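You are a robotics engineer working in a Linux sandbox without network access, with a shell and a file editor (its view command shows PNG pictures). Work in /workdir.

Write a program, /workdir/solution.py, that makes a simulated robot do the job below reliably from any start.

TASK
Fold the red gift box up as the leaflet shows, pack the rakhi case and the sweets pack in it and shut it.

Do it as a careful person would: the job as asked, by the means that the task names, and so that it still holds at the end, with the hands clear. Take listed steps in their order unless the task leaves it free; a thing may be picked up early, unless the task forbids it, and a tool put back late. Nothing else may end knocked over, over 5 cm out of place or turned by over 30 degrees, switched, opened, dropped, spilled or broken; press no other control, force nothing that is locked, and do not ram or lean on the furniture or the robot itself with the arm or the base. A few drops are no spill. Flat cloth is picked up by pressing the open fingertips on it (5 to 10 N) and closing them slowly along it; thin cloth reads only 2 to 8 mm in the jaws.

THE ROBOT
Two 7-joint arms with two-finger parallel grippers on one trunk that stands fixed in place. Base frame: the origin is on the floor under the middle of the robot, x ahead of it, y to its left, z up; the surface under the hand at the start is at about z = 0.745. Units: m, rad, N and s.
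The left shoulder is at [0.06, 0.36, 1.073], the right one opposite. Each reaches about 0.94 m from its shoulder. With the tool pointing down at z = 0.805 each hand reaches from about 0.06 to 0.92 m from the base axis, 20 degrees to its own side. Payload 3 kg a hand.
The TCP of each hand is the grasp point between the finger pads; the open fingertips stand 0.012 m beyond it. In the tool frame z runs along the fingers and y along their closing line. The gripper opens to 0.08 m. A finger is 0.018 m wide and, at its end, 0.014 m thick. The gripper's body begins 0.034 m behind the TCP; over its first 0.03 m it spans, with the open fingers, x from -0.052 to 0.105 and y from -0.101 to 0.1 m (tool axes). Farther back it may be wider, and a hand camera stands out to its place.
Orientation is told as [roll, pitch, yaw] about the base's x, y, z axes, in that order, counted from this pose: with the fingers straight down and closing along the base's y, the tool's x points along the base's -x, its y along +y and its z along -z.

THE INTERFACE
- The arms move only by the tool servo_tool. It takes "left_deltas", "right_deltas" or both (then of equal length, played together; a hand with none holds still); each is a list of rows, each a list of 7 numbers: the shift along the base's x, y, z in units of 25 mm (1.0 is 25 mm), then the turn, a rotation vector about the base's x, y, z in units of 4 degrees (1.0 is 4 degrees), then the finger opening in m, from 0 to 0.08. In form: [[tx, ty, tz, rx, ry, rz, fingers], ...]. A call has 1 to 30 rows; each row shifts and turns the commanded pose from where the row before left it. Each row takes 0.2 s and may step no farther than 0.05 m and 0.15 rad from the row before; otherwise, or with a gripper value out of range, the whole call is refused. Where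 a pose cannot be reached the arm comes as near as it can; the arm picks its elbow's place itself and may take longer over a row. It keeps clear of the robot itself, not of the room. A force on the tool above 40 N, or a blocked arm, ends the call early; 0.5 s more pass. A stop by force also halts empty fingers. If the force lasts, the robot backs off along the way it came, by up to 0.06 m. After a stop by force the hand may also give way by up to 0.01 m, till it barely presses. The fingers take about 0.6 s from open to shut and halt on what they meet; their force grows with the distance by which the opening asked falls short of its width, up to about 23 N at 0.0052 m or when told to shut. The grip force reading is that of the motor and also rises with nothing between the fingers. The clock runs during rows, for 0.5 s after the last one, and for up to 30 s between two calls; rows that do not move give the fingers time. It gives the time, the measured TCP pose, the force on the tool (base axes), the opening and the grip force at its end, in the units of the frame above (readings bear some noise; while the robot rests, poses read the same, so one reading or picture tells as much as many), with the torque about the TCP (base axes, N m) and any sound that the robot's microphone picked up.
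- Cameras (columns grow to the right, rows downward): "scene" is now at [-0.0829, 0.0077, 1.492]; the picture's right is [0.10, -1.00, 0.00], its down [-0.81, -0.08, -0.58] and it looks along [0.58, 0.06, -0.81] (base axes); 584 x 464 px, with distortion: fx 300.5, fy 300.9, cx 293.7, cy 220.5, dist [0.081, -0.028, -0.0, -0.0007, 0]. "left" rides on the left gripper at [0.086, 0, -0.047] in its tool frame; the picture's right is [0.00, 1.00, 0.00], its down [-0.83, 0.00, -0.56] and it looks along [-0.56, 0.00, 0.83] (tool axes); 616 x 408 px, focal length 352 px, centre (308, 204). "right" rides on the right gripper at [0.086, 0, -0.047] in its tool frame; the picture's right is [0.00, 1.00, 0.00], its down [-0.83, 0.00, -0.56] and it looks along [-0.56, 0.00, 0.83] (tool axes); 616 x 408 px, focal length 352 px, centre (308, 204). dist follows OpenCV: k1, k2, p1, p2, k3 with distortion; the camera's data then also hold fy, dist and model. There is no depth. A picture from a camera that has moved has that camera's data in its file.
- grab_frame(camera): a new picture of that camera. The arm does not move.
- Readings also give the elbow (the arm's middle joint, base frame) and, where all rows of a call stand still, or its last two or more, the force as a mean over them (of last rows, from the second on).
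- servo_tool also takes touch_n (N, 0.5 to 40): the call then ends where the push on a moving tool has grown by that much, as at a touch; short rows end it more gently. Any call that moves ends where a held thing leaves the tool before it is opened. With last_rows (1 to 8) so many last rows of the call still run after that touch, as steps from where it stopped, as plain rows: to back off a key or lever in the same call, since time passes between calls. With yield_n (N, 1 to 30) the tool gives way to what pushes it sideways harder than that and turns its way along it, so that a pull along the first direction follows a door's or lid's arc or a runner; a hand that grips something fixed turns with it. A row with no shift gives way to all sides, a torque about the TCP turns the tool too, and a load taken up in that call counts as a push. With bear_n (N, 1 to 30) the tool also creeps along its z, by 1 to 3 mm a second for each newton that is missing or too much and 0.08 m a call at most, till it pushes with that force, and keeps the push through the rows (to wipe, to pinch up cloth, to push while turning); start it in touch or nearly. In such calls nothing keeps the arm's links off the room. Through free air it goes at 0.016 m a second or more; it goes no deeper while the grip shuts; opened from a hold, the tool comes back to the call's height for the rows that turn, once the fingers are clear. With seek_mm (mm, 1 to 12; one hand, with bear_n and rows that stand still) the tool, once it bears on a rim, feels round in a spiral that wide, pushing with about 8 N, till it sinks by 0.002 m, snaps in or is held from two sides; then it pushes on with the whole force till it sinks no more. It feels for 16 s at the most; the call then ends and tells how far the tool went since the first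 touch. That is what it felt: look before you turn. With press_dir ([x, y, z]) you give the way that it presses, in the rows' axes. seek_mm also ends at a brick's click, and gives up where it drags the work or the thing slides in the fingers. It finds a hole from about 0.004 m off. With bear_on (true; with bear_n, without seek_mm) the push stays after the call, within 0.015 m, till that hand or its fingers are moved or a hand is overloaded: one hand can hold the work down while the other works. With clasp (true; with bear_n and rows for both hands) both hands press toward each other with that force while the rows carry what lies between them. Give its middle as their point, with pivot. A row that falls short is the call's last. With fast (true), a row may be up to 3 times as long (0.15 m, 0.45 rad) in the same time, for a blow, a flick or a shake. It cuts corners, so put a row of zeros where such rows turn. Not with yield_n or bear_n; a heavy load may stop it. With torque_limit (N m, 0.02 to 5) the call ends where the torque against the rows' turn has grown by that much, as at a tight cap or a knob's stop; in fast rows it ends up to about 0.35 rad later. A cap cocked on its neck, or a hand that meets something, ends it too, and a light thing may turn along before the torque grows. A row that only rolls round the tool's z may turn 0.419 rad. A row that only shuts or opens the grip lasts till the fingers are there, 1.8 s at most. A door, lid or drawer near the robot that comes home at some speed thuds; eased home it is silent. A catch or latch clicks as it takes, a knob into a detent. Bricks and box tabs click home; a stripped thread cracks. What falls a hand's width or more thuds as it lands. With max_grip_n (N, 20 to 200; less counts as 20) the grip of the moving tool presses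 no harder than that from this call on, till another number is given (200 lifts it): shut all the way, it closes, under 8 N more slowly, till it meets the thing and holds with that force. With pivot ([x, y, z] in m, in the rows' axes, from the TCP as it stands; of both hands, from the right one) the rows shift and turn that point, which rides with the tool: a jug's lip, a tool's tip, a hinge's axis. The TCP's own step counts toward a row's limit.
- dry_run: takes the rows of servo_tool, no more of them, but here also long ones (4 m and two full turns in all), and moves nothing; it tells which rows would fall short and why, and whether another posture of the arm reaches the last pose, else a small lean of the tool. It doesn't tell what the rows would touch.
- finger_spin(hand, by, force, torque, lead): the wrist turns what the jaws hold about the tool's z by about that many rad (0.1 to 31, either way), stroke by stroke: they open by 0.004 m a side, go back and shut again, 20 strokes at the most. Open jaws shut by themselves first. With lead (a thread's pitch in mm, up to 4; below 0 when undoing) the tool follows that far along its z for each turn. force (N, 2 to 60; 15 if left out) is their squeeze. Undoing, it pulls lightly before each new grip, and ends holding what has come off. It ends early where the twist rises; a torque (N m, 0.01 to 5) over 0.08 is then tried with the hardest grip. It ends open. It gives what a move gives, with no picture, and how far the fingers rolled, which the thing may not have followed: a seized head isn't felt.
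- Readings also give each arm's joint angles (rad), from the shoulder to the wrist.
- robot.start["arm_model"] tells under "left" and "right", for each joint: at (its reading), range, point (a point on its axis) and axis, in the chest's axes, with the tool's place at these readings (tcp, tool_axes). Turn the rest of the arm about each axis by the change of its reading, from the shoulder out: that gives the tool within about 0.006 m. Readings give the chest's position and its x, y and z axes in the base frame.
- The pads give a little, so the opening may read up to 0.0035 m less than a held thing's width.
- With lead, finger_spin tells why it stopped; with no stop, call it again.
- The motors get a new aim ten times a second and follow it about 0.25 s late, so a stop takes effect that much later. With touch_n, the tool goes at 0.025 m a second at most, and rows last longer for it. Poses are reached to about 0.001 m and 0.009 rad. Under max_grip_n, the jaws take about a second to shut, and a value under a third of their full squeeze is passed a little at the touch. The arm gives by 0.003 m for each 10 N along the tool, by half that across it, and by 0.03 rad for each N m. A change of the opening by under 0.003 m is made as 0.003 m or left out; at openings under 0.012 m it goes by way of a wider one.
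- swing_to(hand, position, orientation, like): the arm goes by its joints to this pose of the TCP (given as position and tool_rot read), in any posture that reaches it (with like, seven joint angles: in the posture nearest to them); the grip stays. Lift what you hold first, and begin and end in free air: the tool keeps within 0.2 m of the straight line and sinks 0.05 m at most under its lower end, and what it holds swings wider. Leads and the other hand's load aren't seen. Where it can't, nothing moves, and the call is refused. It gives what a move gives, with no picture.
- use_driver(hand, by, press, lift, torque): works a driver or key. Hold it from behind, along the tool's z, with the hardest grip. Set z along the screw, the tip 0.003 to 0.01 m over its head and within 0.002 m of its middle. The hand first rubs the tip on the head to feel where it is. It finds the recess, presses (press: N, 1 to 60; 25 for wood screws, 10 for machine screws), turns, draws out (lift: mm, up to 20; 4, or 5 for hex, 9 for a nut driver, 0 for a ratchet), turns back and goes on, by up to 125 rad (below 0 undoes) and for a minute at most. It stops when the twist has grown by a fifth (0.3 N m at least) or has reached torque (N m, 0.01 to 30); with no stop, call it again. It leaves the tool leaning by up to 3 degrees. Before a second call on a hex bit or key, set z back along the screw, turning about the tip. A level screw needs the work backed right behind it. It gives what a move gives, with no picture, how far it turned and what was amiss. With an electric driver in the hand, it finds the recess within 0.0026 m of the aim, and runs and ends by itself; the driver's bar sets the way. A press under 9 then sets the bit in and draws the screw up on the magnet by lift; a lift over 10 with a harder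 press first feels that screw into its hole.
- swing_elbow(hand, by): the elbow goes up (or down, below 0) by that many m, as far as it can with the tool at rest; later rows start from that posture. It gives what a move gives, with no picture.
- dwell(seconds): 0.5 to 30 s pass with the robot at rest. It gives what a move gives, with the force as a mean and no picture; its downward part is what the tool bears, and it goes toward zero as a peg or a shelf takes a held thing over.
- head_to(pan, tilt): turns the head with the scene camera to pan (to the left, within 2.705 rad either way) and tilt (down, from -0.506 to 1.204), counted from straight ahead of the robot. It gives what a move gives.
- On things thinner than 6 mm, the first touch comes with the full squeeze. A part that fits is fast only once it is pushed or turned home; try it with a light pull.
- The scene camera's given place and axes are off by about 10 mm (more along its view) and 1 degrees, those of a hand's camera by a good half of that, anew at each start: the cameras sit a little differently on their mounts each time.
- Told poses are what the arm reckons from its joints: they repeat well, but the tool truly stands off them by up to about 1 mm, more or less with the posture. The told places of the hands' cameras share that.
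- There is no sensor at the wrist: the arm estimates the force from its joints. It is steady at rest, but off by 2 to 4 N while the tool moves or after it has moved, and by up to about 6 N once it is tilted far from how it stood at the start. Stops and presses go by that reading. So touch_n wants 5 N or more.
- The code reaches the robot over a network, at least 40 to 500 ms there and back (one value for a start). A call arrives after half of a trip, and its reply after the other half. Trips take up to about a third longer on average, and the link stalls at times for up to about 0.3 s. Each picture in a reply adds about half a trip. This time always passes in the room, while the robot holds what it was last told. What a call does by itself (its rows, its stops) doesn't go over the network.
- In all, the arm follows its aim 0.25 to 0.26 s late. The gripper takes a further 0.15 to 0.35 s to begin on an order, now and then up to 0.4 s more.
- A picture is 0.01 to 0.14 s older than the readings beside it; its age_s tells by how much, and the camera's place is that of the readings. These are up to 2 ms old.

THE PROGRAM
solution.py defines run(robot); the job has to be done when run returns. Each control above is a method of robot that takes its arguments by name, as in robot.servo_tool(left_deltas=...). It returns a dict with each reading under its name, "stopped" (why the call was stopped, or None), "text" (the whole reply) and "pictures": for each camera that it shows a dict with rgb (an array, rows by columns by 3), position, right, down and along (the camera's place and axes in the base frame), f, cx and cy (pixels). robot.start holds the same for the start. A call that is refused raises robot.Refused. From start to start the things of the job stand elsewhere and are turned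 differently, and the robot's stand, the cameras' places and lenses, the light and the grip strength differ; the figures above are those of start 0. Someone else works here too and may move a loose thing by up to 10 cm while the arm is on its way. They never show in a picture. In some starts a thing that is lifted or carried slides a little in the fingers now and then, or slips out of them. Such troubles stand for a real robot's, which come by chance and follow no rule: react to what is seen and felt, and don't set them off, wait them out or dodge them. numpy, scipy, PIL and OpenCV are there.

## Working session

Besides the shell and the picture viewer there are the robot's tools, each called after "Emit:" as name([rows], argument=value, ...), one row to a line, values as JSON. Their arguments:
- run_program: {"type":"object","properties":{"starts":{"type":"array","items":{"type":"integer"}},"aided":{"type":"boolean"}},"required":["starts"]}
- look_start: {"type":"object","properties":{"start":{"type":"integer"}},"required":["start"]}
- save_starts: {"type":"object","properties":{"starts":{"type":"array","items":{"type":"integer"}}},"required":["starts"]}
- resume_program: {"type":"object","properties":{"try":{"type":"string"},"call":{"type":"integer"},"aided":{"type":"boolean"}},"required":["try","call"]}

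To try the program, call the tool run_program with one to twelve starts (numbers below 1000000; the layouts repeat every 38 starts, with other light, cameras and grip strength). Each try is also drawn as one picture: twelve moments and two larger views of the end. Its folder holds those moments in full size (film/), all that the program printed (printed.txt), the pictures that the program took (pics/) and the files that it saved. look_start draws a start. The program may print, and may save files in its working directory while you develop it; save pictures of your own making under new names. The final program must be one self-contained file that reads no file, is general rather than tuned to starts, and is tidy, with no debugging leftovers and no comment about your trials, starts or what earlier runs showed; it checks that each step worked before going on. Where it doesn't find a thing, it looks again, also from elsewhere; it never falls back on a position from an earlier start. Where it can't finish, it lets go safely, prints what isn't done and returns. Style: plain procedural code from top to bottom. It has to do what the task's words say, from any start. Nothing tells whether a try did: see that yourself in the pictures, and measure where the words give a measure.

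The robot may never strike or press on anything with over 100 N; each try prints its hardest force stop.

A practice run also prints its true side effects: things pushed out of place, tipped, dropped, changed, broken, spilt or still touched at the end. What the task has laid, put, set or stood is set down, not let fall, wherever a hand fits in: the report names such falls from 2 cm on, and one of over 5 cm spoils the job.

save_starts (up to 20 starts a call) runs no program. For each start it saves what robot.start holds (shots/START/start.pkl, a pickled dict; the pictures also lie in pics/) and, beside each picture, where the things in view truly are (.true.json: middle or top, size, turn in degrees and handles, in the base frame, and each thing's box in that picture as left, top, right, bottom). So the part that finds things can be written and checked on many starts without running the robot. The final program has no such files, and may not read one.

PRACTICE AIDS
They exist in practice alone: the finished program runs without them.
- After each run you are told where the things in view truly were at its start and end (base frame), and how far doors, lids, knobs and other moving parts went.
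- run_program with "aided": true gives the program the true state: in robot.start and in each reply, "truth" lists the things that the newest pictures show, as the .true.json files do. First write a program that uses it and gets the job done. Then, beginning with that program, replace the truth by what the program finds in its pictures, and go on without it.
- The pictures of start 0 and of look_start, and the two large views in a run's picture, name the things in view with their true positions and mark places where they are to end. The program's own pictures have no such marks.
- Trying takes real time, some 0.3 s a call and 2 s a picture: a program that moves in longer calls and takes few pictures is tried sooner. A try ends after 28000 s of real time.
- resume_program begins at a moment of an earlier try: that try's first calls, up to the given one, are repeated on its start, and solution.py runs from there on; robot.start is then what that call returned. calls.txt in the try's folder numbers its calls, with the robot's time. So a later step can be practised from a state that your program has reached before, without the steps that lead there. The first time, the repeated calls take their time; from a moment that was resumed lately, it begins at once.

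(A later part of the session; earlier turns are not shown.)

```bash
cd /workdir && cat src/c_motion.py src/e_run.py
```

```text
# ---------------------------------------------------------------- moving

def in_base(u, v, z):
    return turn(Z, known["yaw"]) @ (u, v, z) + (known["x"], known["y"], TABLE)


def in_box(point):
    return (point - (known["x"], known["y"], TABLE)) @ turn(Z, known["yaw"])


def upright(camera):
    """Tool axes with the fingers straight down and the hand's camera standing out in this direction."""
    return turn(Z, camera) @ np.diag([1.0, -1.0, -1.0])


def over(x, y, z, camera, opening=80):
    """The pose with the fingertips at height z over this place on the table."""
    return np.array([x, y, TABLE + z + TIP]), upright(camera), opening


def pose(u, v, z, camera, opening=0, toward=0, lean=0, edge=0):
    """The pose with the fingertips at this point of the box frame and the hand's top leaning toward a direction.

    The point meant lies on the fingertips' end face, by edge from their middle in that direction."""
    direction = np.append(unit(known["yaw"] + toward), 0)
    tilt = turn(np.cross(Z, direction), lean)
    axes = tilt @ upright(known["yaw"] + camera)
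    return in_base(u, v, z) - edge * tilt @ direction - TIP * axes[:, 2], axes, opening


def shifted(start, u=0, v=0, z=0, opening=None):
    return start[0] + turn(Z, known["yaw"]) @ (u, v, z), start[1], start[2] if opening is None else opening


def swung(start, point, toward, angle):
    """The pose after tipping toward a direction about a level axis through this point of the box frame."""
    tilt, centre = turn(np.cross(Z, np.append(unit(known["yaw"] + toward), 0)), angle), in_base(*point)
    return centre + tilt @ (start[0] - centre), tilt @ start[1], start[2]


def outward(hand):
    """The direction in the box frame that points to this hand's own side while the lid lies away from the robot."""
    return 90 - 90 * hand


def arm_offset(hand):
    return np.array([known[NAME[hand], i] for i in (6, 7, 8)])


def measured(hand):
    axes = Rotation.from_euler("xyz", reading[NAME[hand] + "_tool_rot"]).as_matrix() @ upright(180)
    return 1000 * np.array(reading[NAME[hand] + "_position"]) + arm_offset(hand), axes


def width(hand):
    return float(np.clip(1000 * reading[NAME[hand] + "_gripper_width"], 0, 80))


def move(robot, paths, step=40, swing=8, rest=0, touch=None, loose=False):
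    """Takes the hands together through their poses, at step mm and swing degrees a row, and holds for rest rows.

    Returns whether a touch of so many newtons ended the move or, with loose, a thing that gave way in the jaws.
    Any other stop is an error."""
    rows, now = {hand: [] for hand in paths}, {hand: aim[hand] for hand in paths}
    for index in range(max(map(len, paths.values()))):
        goals = {hand: path[min(index, len(path) - 1)] for hand, path in paths.items()}
        shifts = {hand: goals[hand][0] - now[hand][0] for hand in paths}
        turns = {hand: Rotation.from_matrix(goals[hand][1] @ now[hand][1].T).as_rotvec(degrees=True) for hand in paths}
        count = max(1, *(int(np.ceil(max(np.linalg.norm(shifts[hand]) / step, np.linalg.norm(turns[hand]) / swing))) for hand in paths))
        for hand in paths:
            rows[hand] += [[*(shifts[hand] / count / 25).tolist(), *(turns[hand] / count / 4).tolist(), goals[hand][2] / 1000]] * count
        now = goals
    for hand in paths:
        rows[hand] += [[0.0] * 6 + rows[hand][-1][6:]] * rest
    options = {} if touch is None else {"touch_n": touch}
    for first in range(0, max(map(len, rows.values())), 30):
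        reading.update(robot.servo_tool(**{NAME[hand] + "_deltas": rows[hand][first:first + 30] for hand in paths}, **options))
        known["clicks"] += reading["text"].count("click")
        stop = reading["stopped"] or ""
        if stop or "out of reach" in reading["text"]:
            for hand in aim if stop else paths:
                aim[hand] = (*measured(hand), rows[hand][min(first + 29, len(rows[hand]) - 1)][6] * 1000 if hand in paths else aim[hand][2])
            if "as was asked" in stop or (loose and "left the tool" in stop):
                return True
            if "left the tool" in stop and not any(NAME[hand] + " hand" in stop or len(paths[hand]) > 1 for hand in paths):
                return move(robot, paths, step, swing, rest, touch)
            raise RuntimeError(stop or "a hand could not reach its place")
    aim.update(now)
    return False


def glide(robot, paths, step=20):
    """Moves through free air and takes the hands' readings as their new aim, so that small errors do not add up."""
    move(robot, paths, step=step)
    for hand in paths:
        aim[hand] = (*measured(hand), aim[hand][2])


def wait(robot, seconds):
    reading.update(robot.dwell(seconds=seconds))


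def jaws(robot, hand, opening):
    move(robot, {hand: [shifted(aim[hand], opening=opening)]}, rest=3, loose=True)


def wrist_turn(hand, axes):
    """The camera's direction, counted so that the wrist can go straight from one such value to another."""
    middle = 180 + 70 * hand
    return middle + wrapped(np.degrees(np.arctan2(axes[1, 0], axes[0, 0])) - middle)


def from_shoulder(hand, place):
    return place[:2] - (60, -360 * hand)


def raised(hand, start):
    """The pose at a safe height over this one, drawn in if the arm does not reach there."""
    out = from_shoulder(hand, start[0])
    place = start[0][:2] - out * max(1 - REACH / np.linalg.norm(out), 0)
    return np.append(place, max(start[0][2], TABLE + TRAVEL_HEIGHT + TIP)), *start[1:]


def travel(robot, goals):
    """Takes the hands straight up, across at a safe height and down to their goals."""
    paths = {}
    for hand, goal in goals.items():
        start = aim[hand]
        high = raised(hand, start), raised(hand, goal)
        halfway = (high[0][0] + high[1][0]) / 2, upright((wrist_turn(hand, start[1]) + wrist_turn(hand, goal[1])) / 2), goal[2]
        paths[hand] = [high[0], halfway, high[1], goal]
    glide(robot, paths, step=45)
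    for hand, goal in goals.items():
        if goal[0][2] > TABLE + 240:
            settle_elbow(robot, hand)


def settle_elbow(robot, hand):
    """Brings a wandering elbow back over the line from shoulder to hand, away from the walls."""
    joints = reading[NAME[hand] + "_joint angles"]
    if abs(joints[2]) > 0.35:
        place, axes, _ = aim[hand]
        with suppress(robot.Refused):
            reading.update(robot.swing_to(hand=NAME[hand], position=((place - arm_offset(hand)) / 1000).tolist(),
                                          orientation=Rotation.from_matrix(axes @ upright(180).T).as_euler("xyz").tolist(),
                                          like=[joints[0] + joints[2], joints[1], 0, joints[3], 0, joints[5], joints[6]]))
            aim[hand] = (*measured(hand), aim[hand][2])


def aside(hand):
    return over(500, -300 * hand, 290, 180 + 90 * hand)


def lookout(hand, v):
    """Where this hand's camera sees the box from its own side, with this part of the box in the middle."""
    x, y, _ = in_base(0, v, 0)
    return over(min(x, 640), y - 140 * hand, 240, 180 + 90 * hand)


def press(robot, hand, force):
    """From a light touch, presses down till the hand bears this force. The arm gives forward, which is allowed for."""
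    for share in (0.7, 1):
        depth = share * (force - max(reading[NAME[hand] + "_force"][2], 0)) / STIFFNESS
        move(robot, {hand: [(aim[hand][0] - (0.3 * depth, 0, depth), *aim[hand][1:])]}, step=3, rest=2)


def lift_off(robot, hand):
    """Takes the load off a pressing hand slowly and raises it clear of the box."""
    start = measured(hand)[0], *aim[hand][1:]
    move(robot, {hand: [shifted(start, z=8)]}, step=4)
    move(robot, {hand: [shifted(start, z=max(TABLE + TRAVEL_HEIGHT - start[0][2], 10))]}, step=25)


def let_go(robot):
    """Opens what is gripped and takes both hands up and to their sides."""
    for hand in NAME:
        aim[hand] = (*measured(hand), 80 * (width(hand) > 2))
    with suppress(RuntimeError):
        move(robot, {hand: [aim[hand]] for hand in NAME}, rest=3, loose=True)
        move(robot, {hand: [shifted(aim[hand], z=25)] for hand in NAME}, step=6)
    travel(robot, {hand: aside(hand) for hand in NAME})


# ---------------------------------------------------------------- keeping track of the box

def survey(robot, *changed, v=None):
    """Measures the box with the hands' cameras. If it is not where it was, the head's camera looks for it."""
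    v = (100 if known["front wall"] > 84 else 50) if v is None else v
    rests = (known["rocked"], 1 - known["rocked"]) if known["back wall"] > 15 else (0,)
    for attempt in range(3):
        travel(robot, {hand: lookout(hand, v) for hand in NAME})
        views = [snap(robot, name) for name in NAME.values()]
        fits = []
        for shifted_away, rocked in product((False, True), rests):
            state = {**known, "rocked": rocked}
            fits.append(locate(views, search(views, state, PANELS, 50, 14) if shifted_away else state, changed))
            if fits[-1][0] > 0.8:
                break
        share, state = max(fits, key=lambda found: found[0])
        if share > (0.72, 0.65, 0.55)[attempt]:
            known.update(state)
            return
        travel(robot, {hand: aside(hand) for hand in NAME})
        known.update(search([snap(robot, camera) for camera in CAMERAS], known, PANELS, 150, 40 + 70 * attempt))
    raise RuntimeError("the box does not look as it should")


def glance(robot, hand):
    """Refines the box's pose from where this hand hovers, and makes sure that the box is still there."""
    views = [snap(robot, NAME[hand])]
    state = fit(views, known, {"x": 1.5, "y": 1.5, "yaw": 0.4}, reaches=(12, 6, 3))
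    found, expected = agreement(views, state, reach=4)
    if expected >= 25:
        if found < 0.35 * expected:
            raise RuntimeError("the box has moved")
        known.update({key: state[key] for key in POSE})


def approach(robot, hand, goal, height=90):
    """Brings the hand to this height over the pose goal and glances at the box. An idle hand makes way."""
    goals = {hand: shifted(goal, z=height)}
    if aim[-hand][0][2] > TABLE + TRAVEL_HEIGHT - 10:
        goals[-hand] = aside(-hand)
    travel(robot, goals)
    glance(robot, hand)


def pin(robot, hand, goal):
    """Holds the box down on the table with this hand's fingertips; goal() gives their pose."""
    approach(robot, hand, goal())
    glide(robot, {hand: [shifted(goal(), z=12)]})
    move(robot, {hand: [goal()]}, step=4)
    press(robot, hand, PIN_FORCE)


def slide(robot, hands, centre, goal, angle):
    """Moves hands that hold the box so that this point of it comes to goal while it turns by an angle."""
    start = in_base(*centre, 0)
    shift = np.append(goal - start[:2], 0)
    shares = np.linspace(0, 1, int(max(abs(angle) / 3, np.linalg.norm(shift) / 12)) + 2)[1:]
    move(robot, {hand: [(start + share * shift + turn(Z, share * angle) @ (aim[hand][0] - start),
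                         turn(Z, share * angle) @ aim[hand][1], aim[hand][2]) for share in shares] for hand in hands}, rest=2)
    known["yaw"] = wrapped(known["yaw"] + angle)
    known["x"], known["y"] = goal - (turn(Z, known["yaw"]) @ (*centre, 0))[:2]


def backed(goal, distance):
    return goal[0] - distance * goal[1][:, 2], *goal[1:]


def pinch(robot, hand, goal, thickness):
    """Takes a standing wall of the box between the jaws; goal() gives their pose."""
    approach(robot, hand, backed(goal(), 50), 40)
    glide(robot, {hand: [backed(goal(), 45)]})
    if move(robot, {hand: [backed(goal(), 12)]}, step=5, touch=9):
        raise RuntimeError("a finger came down on the wall")
    move(robot, {hand: [goal()]}, step=8)
    jaws(robot, hand, 0)
    if not thickness - 2.5 < width(hand) < thickness + 4:
        raise RuntimeError("the wall is not between the jaws")


def release(robot, hand):
    jaws(robot, hand, width(hand) + 16)
    move(robot, {hand: [shifted(aim[hand], z=60)]}, step=15)


def tip_box(robot, hand, hinge, toward, top):
    """Tips the gripped box about a crease whose panel stays on the table, which bends that crease, and sets it
    down again. If the other hand holds the panel, it leaves as the crease goes slack."""
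    start = aim[hand]

    def swing(last, **options):
        first = np.degrees(Rotation.from_matrix(aim[hand][1] @ start[1].T).magnitude())
        angles = np.linspace(first, last, int(abs(last - first) / 4) + 2)[1:]
        move(robot, {hand: [swung(start, hinge, toward, angle) for angle in angles]}, **options)

    with suppress(RuntimeError):
        swing(top, step=15, rest=12)
        swing(0.6 * top, step=15)
    if aim[-hand][0][2] < TABLE + 50:
        lift_off(robot, -hand)
    swing(4, step=15)
    swing(0, step=4, touch=12)


# ---------------------------------------------------------------- the job

def bring_back(robot):
    """Slides a box that has been moved back to its place, in the way that its shape allows."""
    side = RIGHT if known["right side"] > known["left side"] - 15 else LEFT
    wall = NAME[side] + " side"
    if known["front wall"] > 84:
        place_box(robot, -90)
    elif known[wall] < 60:
        square_up(robot)
    else:
        pinch(robot, side, lambda: swung(pose(81.5 * side, 0, 15, 90, 30), (81.5 * side, 0, CARD / 2), outward(side), 90 - known[wall]), CARD)
        slide(robot, (side,), (0, 0), work_place(), wrapped(-90 - known["yaw"]))
        release(robot, side)
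        survey(robot, span(wall, 60, 100))


def recover(robot, step, shapes):
    """After trouble in a step: lets go, measures the box again and puts right what has been moved."""
    let_go(robot)
    if step is look_around:
        return
    survey(robot, *shapes)
    if step not in (clear_table, square_up, shut_lid) and not in_place(35, 10):
        bring_back(robot)


# Each step with the shapes in which it may leave the box if it breaks off.
STEPS = [
    ("finding the blank", look_around, []),
    ("making room", clear_table, []),
    ("laying the blank straight", square_up, []),
    ("raising the sides", raise_sides, spans("side", 0, 105) + spans("ear", -45, 10)),
    ("turning the ears in", turn_ears_in, spans("side", 60, 100) + spans("ear", -45, 115)),
    ("rolling the front wall", roll_front, [front_shapes()] + spans("side", 65, 95)),
    ("creasing the lid", crease_lid, lid_shapes() + spans(("wing", "flap"), 0, 35)),
    ("raising the back wall", raise_back, lid_shapes()),
    ("folding the wings", fold_wings, lid_shapes() + spans("wing", 0, 115)),
    ("folding the flap", fold_flap, lid_shapes() + spans("flap", 0, 115)),
    ("packing the gifts", pack_all, lid_shapes()),
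    ("shutting the lid", shut_lid, [shut_shapes()]),
]


def run(robot):
    reading.update(robot.start)
    known.update({name: 0.0 for name in PANELS}, x=0.0, y=0.0, yaw=0.0, rocked=0, clicks=0)
    known.update({(camera, i): 0.0 for camera in CAMERAS for i in range(9)})
    for hand in NAME:
        aim[hand] = (*measured(hand), width(hand))
    for index, (what, step, shapes) in enumerate(STEPS):
        for attempt in range(4):
            try:
                if attempt:
                    recover(robot, step, shapes)
                step(robot)
                break
            except (RuntimeError, robot.Refused) as trouble:
                print(f"Trouble while {what}: {trouble}.")
        else:
            print("Not done:", ", ".join(name for name, _, _ in STEPS[index:]) + ".")
            with suppress(RuntimeError, robot.Refused):
                let_go(robot)
            return
    print("The box is folded, packed and shut.")
```

```bash
cd /workdir && sed -n 1,320p src/d_steps.py
```

```text
# ---------------------------------------------------------------- getting ready

def look_around(robot):
    """Finds the blank and the table's edge and, from many views of the blank, how each camera sits on its mount."""
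    for attempt in range(3):
        reading.update(robot.head_to(pan=(0, 0.25, -0.25)[attempt], tilt=0.95))
        travel(robot, {hand: aside(hand) for hand in NAME})
        views = [snap(robot, "scene")]
        rough = find_blank(views[0])
        if rough is None:
            continue
        known.update({key: rough[key] for key in POSE})
        x, y, _ = in_base(0, 60, 0)
        close = []
        for hand in NAME:
            for camera in (180 + 10 * hand, 180 + 90 * hand, 180 + 160 * hand):
                for group, out, height in ((views, 165 * unit(camera), 250), (close, 40 * unit(camera), 100)):
                    travel(robot, {hand: over(min(x + out[0], 620), y + out[1], height, camera)})
                    group.append(snap(robot, NAME[hand]))
            travel(robot, {hand: aside(hand)})
        free = {**POSE, **mount_errors(*CAMERAS)}
        state = fit(views, search(views[1:], known, PANELS, 60, 10), free, reaches=(24, 16, 10, 6, 4))
        state = fit(views + close, state, free, reaches=(10, 6, 4, 3, 2))
        if all(found > 0.45 * expected for found, expected in (agreement([view], state) for view in views)):
            known.update(state)
            known["edge"] = find_table_edge(views[0])
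            if known["edge"] is not None:
                return
    raise RuntimeError("the blank or the table's edge cannot be found")


def seek_pack(robot, hand, name):
    """Looks for a pack on the table with the head's camera and then with the hands'."""
    travel(robot, {side: aside(side) for side in NAME})
    for camera in ("scene", NAME[hand], NAME[-hand]):
        place = find_pack(snap(robot, camera), name)
        if place is not None:
            return place
    for x, y in ((380, 420), (560, 420), (560, 150), (380, 150)):
        travel(robot, {hand: over(x, -y * hand, 290, 180 + 90 * hand)})
        place = find_pack(snap(robot, NAME[hand]), name)
        if place is not None:
            return place
    raise RuntimeError(f"the {name} cannot be found")


def pick(robot, hand, name, place):
    """Grips a pack across its width, gently, and raises it just off the table."""
    across = PACKS[name][1]
    for attempt in range(6):
        place = seek_pack(robot, hand, name) if place is None else place
        middle = 180 + 45 * hand
        camera = middle + wrapped(2 * (place[2] - middle)) / 2
        back = (35, 90, -15)[attempt % 3] * unit(camera)
        travel(robot, {hand: over(place[0] + back[0], place[1] + back[1], 110, camera)})
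        place = find_pack(snap(robot, NAME[hand]), name)
        if place is None:
            continue
        camera += wrapped(2 * (place[2] - camera)) / 2
        move(robot, {hand: [over(place[0], place[1], (60, 100)[attempt % 2], camera)]}, step=20)
        again = find_pack(snap(robot, NAME[hand]), name)
        if again is None or np.linalg.norm(again[:2] - place[:2]) > 6:
            place = again
            continue
        glide(robot, {hand: [over(place[0], place[1], 55, camera)]}, step=10)
        if not move(robot, {hand: [over(place[0], place[1], PACK_GRIP, camera)]}, step=5, touch=8):
            jaws(robot, hand, across - 4)
            if holds(hand, name):
                move(robot, {hand: [shifted(aim[hand], z=8)]}, step=4)
                return
        jaws(robot, hand, 80)
        place = None
    raise RuntimeError(f"the {name} cannot be gripped")


def holds(hand, name):
    return PACKS[name][1] - 3.2 < width(hand) < PACKS[name][1] + 3


def carry(robot, hand, name, path):
    """Carries a pack along a path; tells whether it is still in the jaws."""
    move(robot, {hand: [(place, axes, PACKS[name][1] - 4) for place, axes, _ in path]}, step=14, swing=5, loose=True)
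    return holds(hand, name)


def set_down(robot, hand, height):
    """Lowers a pack till it bears on something, at most to this height; returns how far above that it stands."""
    place, axes, opening = aim[hand]
    goal = TABLE + height + PACK_GRIP + TIP
    move(robot, {hand: [(np.append(place[:2], goal - 0.5), axes, opening)]}, step=4, touch=8, loose=True)
    return aim[hand][0][2] - goal


def clear_table(robot):
    """Sets each pack down far out on its own side, unless it lies there already."""
    for name, hand in OWNER.items():
        for attempt in range(5):
            place = seek_pack(robot, hand, name)
            spot = (max(known["edge"] + 120, 440), -375 * hand)
            if -hand * place[1] > 345 and place[0] < spot[0] + 70:
                break
            pick(robot, hand, name, place)
            if carry(robot, hand, name, [over(*spot, PACK_GRIP + 8, 180)]):
                set_down(robot, hand, 0)
            jaws(robot, hand, 80)
        else:
            raise RuntimeError(f"the {name} cannot be moved out of the way")


def work_place(yaw=-90):
    """Where the floor's middle is to lie. Once the front is locked, the lid lies away (yaw -90) or more to the right."""
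    if yaw != -90:
        return np.array([max(known["edge"] + 125, 440), 60])
    return np.array([max(known["edge"] + 90, 400) if known["front wall"] > 84 else max(known["edge"] + 165, 485), 0])


def in_place(shift, angle):
    return abs(wrapped(known["yaw"] + 90)) < angle and np.linalg.norm((known["x"], known["y"]) - work_place()) < shift


def plan_slide(goal):
    """The notch for each hand and the turn that bring the blank farthest toward its place, with the arms in reach
    and side by side all the way."""
    start, wanted = in_base(0, 55, 0)[:2], wrapped(-90 - known["yaw"])

    def room(notches, angle, share):
        spots = {hand: start + share * (goal - start) + (turn(Z, known["yaw"] + share * angle) @ (u, v - 55, 0))[:2]
                 for hand, (u, v, _) in notches.items()}
        reaches = [np.linalg.norm(from_shoulder(hand, spot)) for hand, spot in spots.items()]
        return min(spots[LEFT][1] - spots[RIGHT][1] - 150, REACH - max(reaches), min(reaches) - 300)

    plans = [(dict(zip(hands, pair)), angle) for pair in NOTCHES for hands in ((LEFT, RIGHT), (RIGHT, LEFT))
             for angle in np.linspace(wanted, 0, 13)]
    rooms = [min(room(*plan, share) for share in (0, 0.25, 0.5, 0.75, 1)) for plan in plans]
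    return plans[int(np.argmax([abs(angle) + (0.05 if space > 0 else 20) * space for (_, angle), space in zip(plans, rooms)]))]


def square_up(robot):
    """Slides the blank till it lies straight ahead, lid away, steering it by two opposite notches of its outline."""
    goal = work_place() + (55, 0)
    for attempt in range(7):
        if in_place(16, 5):
            return
        notches, angle = plan_slide(goal)

        def fingers(z, gap):
            return {hand: shifted(pose(u, v, z, camera), gap * np.sign(u), gap * np.sign(v)) for hand, (u, v, camera) in notches.items()}

        travel(robot, fingers(90, 3))
        glance(robot, RIGHT)
        glide(robot, {hand: [fingers(12, 3)[hand]] for hand in NAME})
        move(robot, {hand: [fingers(1.3, 3)[hand], fingers(1.3, 0)[hand]] for hand in NAME}, step=4)
        slide(robot, NAME, (0, 55), goal, angle)
        move(robot, {hand: [shifted(aim[hand], z=10)] for hand in NAME}, step=4)
        survey(robot)
    raise RuntimeError("the blank does not slide into place")


# ---------------------------------------------------------------- folding the tray

def crease_side(robot, side):
    """Gives a side its first bend: one hand holds it down, and a rubber pad lifts the blank by its other edge."""
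    other = NAME[-side] + " side"
    pin(robot, side, lambda: pose(99 * side, 0, CARD, outward(side), 80, outward(side), 21, FINGER_HALF_WIDTH))
    reach, rise = (163, 0) + 45 * unit(known[other])

    def lifter(angle, gap):
        out, up = (reach + gap) * unit(angle)
        return pose(side * (81.5 - out), 0, up + max(rise - 6, 0.2), -90, 50, outward(-side), 3.5, 25)

    travel(robot, {-side: shifted(lifter(0, 8), z=70)})
    glide(robot, {-side: [shifted(lifter(0, 8), z=12)]})
    move(robot, {-side: [lifter(0, 5), lifter(0, -6), lifter(0, -6)]}, step=3)
    move(robot, {-side: [lifter(angle, -6) for angle in (0.4, 1, 2, 3, 4, 6, 8, 10, 12, 14, 16, 18, 20, 22)]}, step=8)
    wait(robot, 6)
    move(robot, {-side: [lifter(angle, -6) for angle in (20, 18, 16, 14)] + [lifter(13, -2.5)]}, step=6)
    lift_off(robot, side)
    survey(robot, span("left side", 0, 30), span("right side", 0, 30))


def pusher(hinge, out, length, angle):
    """Shut fingertips behind a panel of this length that has risen by this angle. Its crease passes through hinge,
    and flat it pointed in the direction out. While it is low they lean in under its edge and bear against it."""
    lean = np.interp(angle, (12, 30, 150, 178), (10, 19, 19, 8))
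    overlap = np.interp(angle, (20, 30, 75), (4, 4.5, 9))
    squeeze = np.interp(angle, (10, 15, 30, 75), (2, 3, 3, 0))
    if angle < 90 - lean:
        tip = (length - squeeze) * unit(angle) - overlap * unit(90 - lean)
    else:
        tip = (length - overlap) * unit(angle)
    reach, height = tip + CARD / 2 * (unit(angle - 90) + (0, 1))
    return pose(*(hinge + reach * unit(out)), max(height, 18 * np.sin(np.radians(lean))), out, 0, out, lean, -FINGER_HALF_WIDTH)


def fold(robot, hand, hinge, out, length, start, top):
    """Folds a panel from the angle start to the angle top and holds it there, as card springs back by nearly half."""
    first = max(start - 25, 10)
    angles = [first] + [angle for angle in (15, 20, 30, 45, 60, 75, 90, 105, 120, 135, 150, 165) if first < angle < top] + [top]
    approach(robot, hand, shifted(pusher(hinge, out, length, first), *(8 * unit(out))))
    path = [pusher(hinge, out, length, angle) for angle in angles]
    glide(robot, {hand: [shifted(path[0], *(8 * unit(out)), 12)]})
    move(robot, {hand: [shifted(path[0], *(6 * unit(out)))]}, step=4)
    move(robot, {hand: path}, step=6)
    wait(robot, 7)
    move(robot, {hand: [pusher(hinge, out, length, angle) for angle in np.linspace(top, 0.42 * top, 7)[1:]]}, step=12)
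    move(robot, {hand: [shifted(aim[hand], *(15 * unit(out)), 60)]})


def hold_floor(robot, hand, u):
    pin(robot, hand, lambda: pose(u * hand, 0, CARD, outward(hand), 80))


def raise_sides(robot):
    """Leaflet step 2."""
    for attempt in range(5):
        side = RIGHT if known["right side"] <= known["left side"] else LEFT
        if known[NAME[side] + " side"] > 5.5 or known[NAME[-side] + " side"] > 30:
            break
        crease_side(robot, side)
    for side in (RIGHT, LEFT):
        name, top = NAME[side] + " side", 146
        for attempt in range(5):
            if known[name] > 86:
                break
            if known[name] > 50:
                top = min(top + (88 - known[name]) / 0.6, 168)
            hold_floor(robot, -side, 50)
            fold(robot, side, (81.5 * side, 0), outward(side), 45, known[name], top)
            lift_off(robot, -side)
            survey(robot, span(name, 0, 105), *(span(NAME[side] + ear, -45, 10) for ear in (" front ear", " back ear")))
        if known[name] < 82:
            raise RuntimeError(f"the {name} does not stay up")


def ear_pusher(side, end, angle):
    """Shut fingertips behind the front (end -1) or back (end 1) ear at this angle. As the ear crosses the floor's
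    slot they slide up and toward its crease, which draws the side outward and keeps the ear from dropping in."""
    slope, radius, z = (np.interp(angle, EAR_SWEEP[0], row) for row in EAR_SWEEP[1:])
    behind = CARD / 2 + np.abs(unit(angle)) @ (FINGER_HALF_WIDTH, FINGER_THICKNESS)
    inward, along = radius * unit(90 - angle) + behind * unit(180 - angle)
    return pose(side * (80 + 41 * unit(slope)[0] - inward), end * (73 + along), z, outward(side), 0, outward(side), 10)


def fold_ear(robot, side, end, top):
    """Sweeps an ear round its upright crease to the angle top and back."""
    start = known[f"{NAME[side]} {'front' if end < 0 else 'back'} ear"] - 25
    approach(robot, side, ear_pusher(side, end, start), 70)
    glide(robot, {side: [shifted(ear_pusher(side, end, start), z=32)]})
    move(robot, {side: [ear_pusher(side, end, angle) for angle in np.linspace(start, top, 23)]}, step=8)
    wait(robot, 2)
    back = [ear_pusher(side, end, angle) for angle in np.linspace(top, 65, 7)[1:]]
    move(robot, {side: back + [shifted(back[-1], u=12 * side, z=32), shifted(back[-1], u=60 * side, z=60)]}, step=15)


def straighten_side(robot, side):
    """Pushes a side upright again; folding its ears presses it outward."""
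    path = [pusher((81.5 * side, 0), outward(side), 45, angle) for angle in (55, 70, 85, 94, 85, 70, 55)]
    travel(robot, {side: shifted(path[0], z=40)})
    move(robot, {side: path + [shifted(path[0], z=40)]}, step=8)


def turn_ears_in(robot):
    """Leaflet step 3."""
    for side in (LEFT, RIGHT):
        wall = NAME[side] + " side"
        ears = {1: NAME[side] + " back ear", -1: NAME[side] + " front ear"}
        for top in (150, 158, 166, None):
            open_ends = [end for end in ears if known[ears[end]] < 75]
            if not open_ends or top is None:
                break
            hold_floor(robot, -side, 58)
            for end in open_ends:
                fold_ear(robot, side, end, top + 10 * (end > 0))
                known.update({ears[end]: 85, wall: 80})
            straighten_side(robot, side)
            lift_off(robot, -side)
            survey(robot, span(wall, 60, 95), *(span(ear, -30, 115) for ear in ears.values()))
        if min(known[ear] for ear in ears.values()) < 72:
            raise RuntimeError(f"the {NAME[side]} ears do not stay in")


def front_shapes():
    """The shapes to try for the three panels of the front: locked, or sprung open by more or less."""
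    angles = [(wall, top, inner) for wall in range(0, 66, 5) for top in range(0, 61, 15) for inner in range(0, 76, 15)
              if max(top, inner) <= 2 * wall - 30 or top == inner == 0]
    return [dict(zip(("front wall", "wall top", "inner wall"), shape)) for shape in angles + [(90, 90, 90)]]


def crease_front(robot):
    """Gives the front its first bend: it is held down while the tray is tipped toward it by a back ear."""
    pin(robot, LEFT, lambda: pose(-60, -138, CARD, 180, 33))
    pinch(robot, RIGHT, lambda: pose(55, 74, 22, 0, 30), CARD)
    tip_box(robot, RIGHT, (0, -76.5, CARD / 2), -90, 35)
    release(robot, RIGHT)
    survey(robot, front_shapes(), v=0)


def roll_over(robot):
    """One finger raises the front wall and rolls the rest over its top; the jaws then close on both walls."""
    for side in NAME:
        if known[NAME[side] + " side"] < 85:
            pin(robot, -side, lambda: pose(-58 * side, 85, CARD, outward(-side), 80))
            straighten_side(robot, side)
            lift_off(robot, -side)
    pin(robot, LEFT, lambda: pose(-66, 85, CARD, 180, 80, 180, 12, FINGER_HALF_WIDTH))
    stages, edge = (FRONT_REROLL, 20) if known["wall top"] + known["inner wall"] > 75 else (FRONT_ROLL, -20 - FINGER_THICKNESS)

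    def path():
        return [pose(60, v, z, 0, 40, -90, lean, edge) for v, z, lean in stages]

    approach(robot, RIGHT, path()[0], 70)
    glide(robot, {RIGHT: path()[:1]})
    move(robot, {RIGHT: path()[1:]}, step=5)
    for v, z, opening in FRONT_SQUEEZE:
        move(robot, {RIGHT: [pose(60, v, z, 0, opening)]}, step=4, rest=2, loose=True)
    lift_off(robot, LEFT)


def press_tabs_home(robot):
    """With both walls between the right hand's jaws, the left hand presses on their top."""
```

```bash
cd /workdir && sed -n 321,640p src/d_steps.py
```

```text
    top = pose(-58, -72, 50, 180)
    if reading["right_joint angles"][2] > 0.8:
        with suppress(robot.Refused):
            reading.update(robot.swing_elbow(hand="right", by=0.1))
    glide(robot, {LEFT: [shifted(top, z=80), shifted(top, z=12)]})
    move(robot, {LEFT: [top]}, step=4)
    press(robot, LEFT, 15)
    jaws(robot, RIGHT, 0)
    jaws(robot, RIGHT, 14)
    press(robot, LEFT, PIN_FORCE)
    release(robot, RIGHT)
    lift_off(robot, LEFT)


def roll_front(robot):
    """Leaflet steps 4 to 6. The front is locked when it stands upright and both tabs have been heard to click."""
    for attempt in range(6):
        if known["front wall"] > 84 and known["clicks"] >= (2 if attempt < 4 else 0):
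            return
        if known["front wall"] < 10:
            crease_front(robot)
            continue
        if known["front wall"] > 84:
            pinch(robot, RIGHT, lambda: pose(60, -73, 7, 0, 32), 9.7)
            jaws(robot, RIGHT, 12.5)
            travel(robot, {LEFT: pose(-80, -72, 150, 180)})
        else:
            known["clicks"] = 0
            roll_over(robot)
        press_tabs_home(robot)
        survey(robot, front_shapes(), *spans("side", 65, 95), v=0)
    raise RuntimeError("the front wall does not lock")


# ---------------------------------------------------------------- folding the lid

def hold_front(robot, hand, u=45, z=26):
    """Grips the front wall, and sets the tray down on its floor if it has rocked back."""
    def grip(angle):
        return swung(pose(u * hand, -73.2, z, outward(hand), 32), BACK_CREASE, 90, angle)

    rock = known["rocked"] * known["back wall"]
    pinch(robot, hand, lambda: grip(rock), 9.7)
    if rock:
        move(robot, {hand: [shifted(grip(angle), opening=0) for angle in np.linspace(rock, 0, 10)]}, step=12, rest=2)
        known["rocked"] = 0


def face_lid(robot, yaw):
    """Slides the box, which the right hand holds, to where it is worked at this yaw."""
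    slide(robot, (RIGHT,), (0, 0), work_place(yaw), wrapped(yaw - known["yaw"]))


def lid_shapes():
    return [span("back wall", 0, 60), span("lid", -5, 15)]


def place_box(robot, yaw, raise_lid=False):
    """Turns the box to this yaw. With raise_lid it is first tipped onto its back wall, after which the lid stands open."""
    hold_front(robot, RIGHT, 40, 9 if raise_lid else 26)
    if raise_lid:
        face_lid(robot, -135)
        tip_box(robot, RIGHT, BACK_CREASE, 90, 88)
    face_lid(robot, yaw)
    release(robot, RIGHT)
    survey(robot, *lid_shapes())


def crease_lid(robot):
    """Gives the wings and the flap their first bends: each is held down while the tray is tipped toward it."""
    place_box(robot, -90)
    for name, hand, spot, hinge, toward, top in (
            ("right wing", RIGHT, (89, 205, CARD, 0, 40), (83, 0, 0), 0, 40),
            ("flap", RIGHT, (58, 277, CARD, 90, 0, 0, 14, FINGER_THICKNESS), (0, 264.8, CARD / 2), 90, 30),
            ("left wing", LEFT, (-89, 205, CARD, 180, 40), (-83, 0, 0), 180, 40)):
        for attempt in range(3):
            if known[name] > 9:
                break
            hold_front(robot, -hand, 60, 20)
            pin(robot, hand, lambda: pose(*spot))
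            tip_box(robot, -hand, hinge, toward, top + 4 * attempt)
            release(robot, -hand)
            survey(robot, span(name, 0, 35), v=150)
        if known[name] < 7:
            raise RuntimeError(f"the {name} takes no bend")


def raise_back(robot):
    """Leaflet step 7."""
    for attempt in range(3):
        place_box(robot, -90, raise_lid=True)
        if known["back wall"] > 25:
            return
    raise RuntimeError("the back wall does not rise")


def pin_lid(robot, hand, u, v, camera):
    """Presses the open lid down on the table; the tray rocks up as it goes."""
    slope = 0 if known["rocked"] else known["back wall"] + known["lid"]
    approach(robot, hand, pose(u, v, CARD, camera, 60), 150)
    path = [pose(u, 76.5 + (v - 76.5) * unit(angle)[0], CARD + (v - 40) * unit(angle)[1], camera, 60)
            for angle in np.linspace(slope + 10, 0, 12)]
    glide(robot, {hand: path[:1]})
    move(robot, {hand: path[1:]}, step=6)
    known["rocked"] = 1
    press(robot, hand, PIN_FORCE)


def fold_on_lid(robot, name, hand, spot, hinge, out, enough, wanted, top):
    """Folds a wing or the flap, farther each time, till it stays at least so far up. The other hand holds the lid."""
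    for attempt in range(4):
        if known[name] >= enough:
            return
        if known[name] > 0.4 * top:
            top = min(top + (wanted - known[name]) / 0.55, 178)
        pin_lid(robot, -hand, *spot)
        fold(robot, hand, hinge, out, 36.5, known[name], top)
        move(robot, {-hand: [shifted(aim[-hand], z=14)]}, step=3)
        move(robot, {-hand: [shifted(aim[-hand], z=100)]}, step=12)
        survey(robot, *lid_shapes(), span(name, 0, 115), v=150)
    if known[name] < enough - 4:
        raise RuntimeError(f"the {name} does not stay up")


def fold_wings(robot):
    """Leaflet step 8, the wings."""
    for side in (RIGHT, LEFT):
        fold_on_lid(robot, NAME[side] + " wing", side, (-50 * side, 200, outward(-side)), (77 * side, 205), outward(side), 89, 94, 164)


def fold_flap(robot):
    """Leaflet step 8, the flap. It is left short of square, so that it springs against the front wall and holds the lid."""
    place_box(robot, -180)
    fold_on_lid(robot, "flap", RIGHT, (0, 150, -90), (0, 264.8), 90, 52, 62, 110)
    place_box(robot, -90, raise_lid=True)


# ---------------------------------------------------------------- packing and shutting

def seat_in_tray(robot, hand, name):
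    """u of the middle and v of the back of a pack that lies flat on the box's floor, or None."""
    travel(robot, {hand: pose(0, SEAT[name], 115, outward(hand), 80), -hand: aside(-hand)})
    place = find_pack(snap(robot, NAME[hand]), name, CARD)
    if place is None:
        return None
    u, v, _ = in_box(np.array([place[0], place[1], TABLE]))
    half = np.abs(turn(Z, place[2] - known["yaw"])) @ PACKS[name] / 2
    return (u, v + half[1]) if abs(u) + half[0] < 84 and abs(v) + half[1] < 80 else None


def holding(hand, name, u, z):
    """The pose that holds a pack in line with its seat, this far out on the hand's side and this high."""
    return pose(hand * u, SEAT[name], PACK_GRIP + z, outward(hand), PACKS[name][1] - 4)


def leave_pack(robot, hand, name):
    jaws(robot, hand, PACKS[name][1] + 6)
    move(robot, {hand: [shifted(aim[hand], z=50)]}, step=12)


def lay_flat(robot, hand, name, u, v):
    """If the pack near this place leans on a wall, grips it just over the wall's height, takes it off and swings it
    down about its lower end, on that end's side of the wall. Tells whether it did lean."""
    views = []
    for camera in (-90, outward(hand)):
        travel(robot, {hand: pose(u, v, 150, camera, 80)})
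        views.append(snap(robot, NAME[hand]))
    found = find_leaning_pack(views, name)
    if found is None or (found[3] < 26 and abs(found[4]) < 10):
        return False
    length, across, thickness = PACKS[name]
    middle, uphill, slope = np.append(found[:2], TABLE + found[3]), found[2] + 180 * (found[4] > 0), abs(found[4])
    along = turn(Z, uphill) @ turn(Y, -slope) @ X
    reach = length / 2 + np.clip((51 - found[3]) / max(along[2], 0.1), 0, 18)
    lower_end, own = middle - length / 2 * along, known["yaw"] + outward(hand)
    x, y, z = lower_end + reach * along
    grip = over(x, y, z - TABLE - 3, own + wrapped(2 * (uphill - own)) / 2, across + 16)
    inside, way = abs(in_box(lower_end)[0]) < 80, np.sign(unit(uphill - own)[0])
    arc = []
    for angle in np.linspace(slope, 0, 8):
        out, up = reach * unit(angle) + thickness / 2 * unit(angle + 90) - (reach, thickness / 2)
        arc.append(holding(hand, name, (6 if inside else 210) + way * out, CARD * inside + up))
    glide(robot, {hand: [shifted(grip, z=60)]})
    if not move(robot, {hand: [grip]}, step=5, touch=8):
        jaws(robot, hand, across - 4)
        if carry(robot, hand, name, [shifted(grip, z=6), (np.append(arc[0][0][:2], grip[0][2] + 6), *arc[0][1:])]):
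            move(robot, {hand: arc}, step=4, touch=15, loose=True)
    leave_pack(robot, hand, name)
    return True


def put_in_tray(robot, name):
    """Carries a pack low over the table, just over a side wall, and sets it down on the box's floor.

    If it does not go down there, it is set down beside the box again."""
    place = seek_pack(robot, OWNER[name], name)
    u, v, _ = in_box(np.array([place[0], place[1], TABLE]))
    hand, beside = RIGHT if u > 0 else LEFT, 110 + PACKS[name][0] / 2
    if abs(u) < beside and (lay_flat(robot, hand, name, u, v) or max(abs(u), abs(v)) < 80):
        return
    pick(robot, hand, name, place)
    path = [holding(hand, name, *point) for point in ((beside + 30, 8), (beside, 8), (beside, 52), (0, 52))]
    if carry(robot, hand, name, path) and set_down(robot, hand, CARD) > 8 and holds(hand, name):
        if carry(robot, hand, name, [holding(hand, name, 0, 54), holding(hand, name, beside + 90, 54)]):
            set_down(robot, hand, 0)
    leave_pack(robot, hand, name)


def push_forward(robot, hand, u, back):
    """Two fingers slide the pack whose back stands at v = back toward the front wall, to make room behind it."""
    def fingers(v, z):
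        return pose(np.clip(u, -8, 8), v + FINGER_HALF_WIDTH, z, -90, 40)

    travel(robot, {hand: fingers(back + 7, 100)})
    glide(robot, {hand: [fingers(back + 7, 35)]})
    if not move(robot, {hand: [fingers(back + 7, 10)]}, step=5, touch=8):
        move(robot, {hand: [fingers(-12, 10), fingers(-6, 10)]}, step=4)
    move(robot, {hand: [shifted(aim[hand], z=50)]}, step=12)


def pack_all(robot):
    """Lays the rakhi case along the front wall and the sweets behind it."""
    for name, hand in OWNER.items():
        for attempt in range(8):
            seat = seat_in_tray(robot, hand, name)
            if seat is None:
                put_in_tray(robot, name)
            elif name == "rakhi case" and seat[1] > -4:
                push_forward(robot, hand, *seat)
            else:
                break
            survey(robot, *lid_shapes())
            if not in_place(35, 10):
                place_box(robot, -90)
        else:
            raise RuntimeError(f"the {name} does not lie in the box")


def lid_pusher(wall, lid, distance, lean):
    """The right hand's forward finger behind the lid, at this distance from the lid's crease."""
    slope = wall + lid
    reach = LID * unit(slope) - (LID - distance) * unit(90 - lean) if slope < 90 - lean else distance * unit(slope)
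    v, z = (76.5, CARD / 2) + WALL * unit(wall) + CARD / 2 * unit(slope - 90) + reach
    return pose(0, v, z, 0, 70, 90, lean, -35 - FINGER_THICKNESS)


def lid_hook(lid, v, lean=30):
    """The right hand with one finger behind the back wall, at v, and the other on the lid, which stands at this angle."""
    slope = unit(90 - lid)
    z = max(WALL + CARD / 2 + (CARD / 2 + (76.5 - v + ahead * unit(lean)[0]) * slope[1]) / slope[0] - ahead * unit(lean)[1]
            for ahead in (70, 70 + FINGER_THICKNESS))
    return pose(0, v, z, 0, 70, 90, lean, 35)


def front_fingers(v, z):
    return pose(0, v, z, -90, 50, -90, 30, -FINGER_HALF_WIDTH)


def flap_tucker(lid, flap, distance, gap=0):
    """The left hand's fingertips in front of the flap, at this distance from its crease."""
    crease = (76.5, WALL + CARD / 2) + LID * unit(90 + lid)
    return front_fingers(*(crease + distance * unit(90 + lid + flap) + (CARD / 2 + gap) * unit(lid + flap)))


def shut_shapes():
    """The shapes to try for the back wall and the lid, from open to shut."""
    return [{"back wall": wall, "lid": lid} for wall in range(22, 91, 4) for lid in range(0, 96, 4) if lid <= max(2 * wall - 40, 0)]


def is_shut():
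    return known["back wall"] > 80 and known["back wall"] + known["lid"] > 175


def shut_lid(robot):
    """Leaflet step 9. The right hand brings the lid over while the left backs the box up and then tucks the flap in."""
    for attempt in range(4):
        if is_shut():
            return
        hold_front(robot, RIGHT, 40)
        face_lid(robot, -180)
        release(robot, RIGHT)
        survey(robot, shut_shapes(), span("flap", 40, 100))
        pin(robot, LEFT, lambda: pose(0, -73, WALL + CARD, -90))
        lift_off(robot, LEFT)
        travel(robot, {RIGHT: shifted(lid_pusher(*LID_SWING[0]), v=30, z=90), LEFT: front_fingers(-100, 100)})
        glance(robot, LEFT)
        glide(robot, {RIGHT: [shifted(lid_pusher(*LID_SWING[0]), v=30)], LEFT: [front_fingers(-92, 32)]})
        move(robot, {LEFT: [front_fingers(-78.5, 32)]}, step=5)
        move(robot, {RIGHT: [lid_pusher(*stage) for stage in LID_SWING]}, step=8)
        glide(robot, {LEFT: [front_fingers(-120, 35), front_fingers(-125, 65)]}, step=15)
        move(robot, {RIGHT: [lid_hook(56, 83, 32), lid_hook(64, 81), lid_hook(70, 80), lid_hook(71, 77)]}, step=5, rest=1)
        move(robot, {LEFT: [flap_tucker(71, 55, 28, 4)]}, step=10)
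        move(robot, {LEFT: [flap_tucker(71, flap, 28) for flap in (65, 80, 95, 104)]}, step=4, rest=1)
        move(robot, {RIGHT: [lid_hook(75, 77), lid_hook(78, 77)], LEFT: [flap_tucker(75, 104, 23), flap_tucker(78, 104, 17)]}, step=3, rest=1)
        move(robot, {LEFT: [shifted(aim[LEFT], v=-40, z=10)]}, step=6)
        move(robot, {RIGHT: [lid_hook(84, 78), lid_hook(90, 78)]}, step=3)
        wait(robot, 8)
        move(robot, {RIGHT: [shifted(aim[RIGHT], v=6, z=12)]}, step=3)
        move(robot, {RIGHT: [shifted(aim[RIGHT], v=40, z=30)]}, step=10)
        known["flap"] = 90
        survey(robot, shut_shapes(), v=0)
    raise RuntimeError("the lid does not stay shut")
```

```bash
cd /workdir && python3 dev/mk.py
```

```text
(no output)
```

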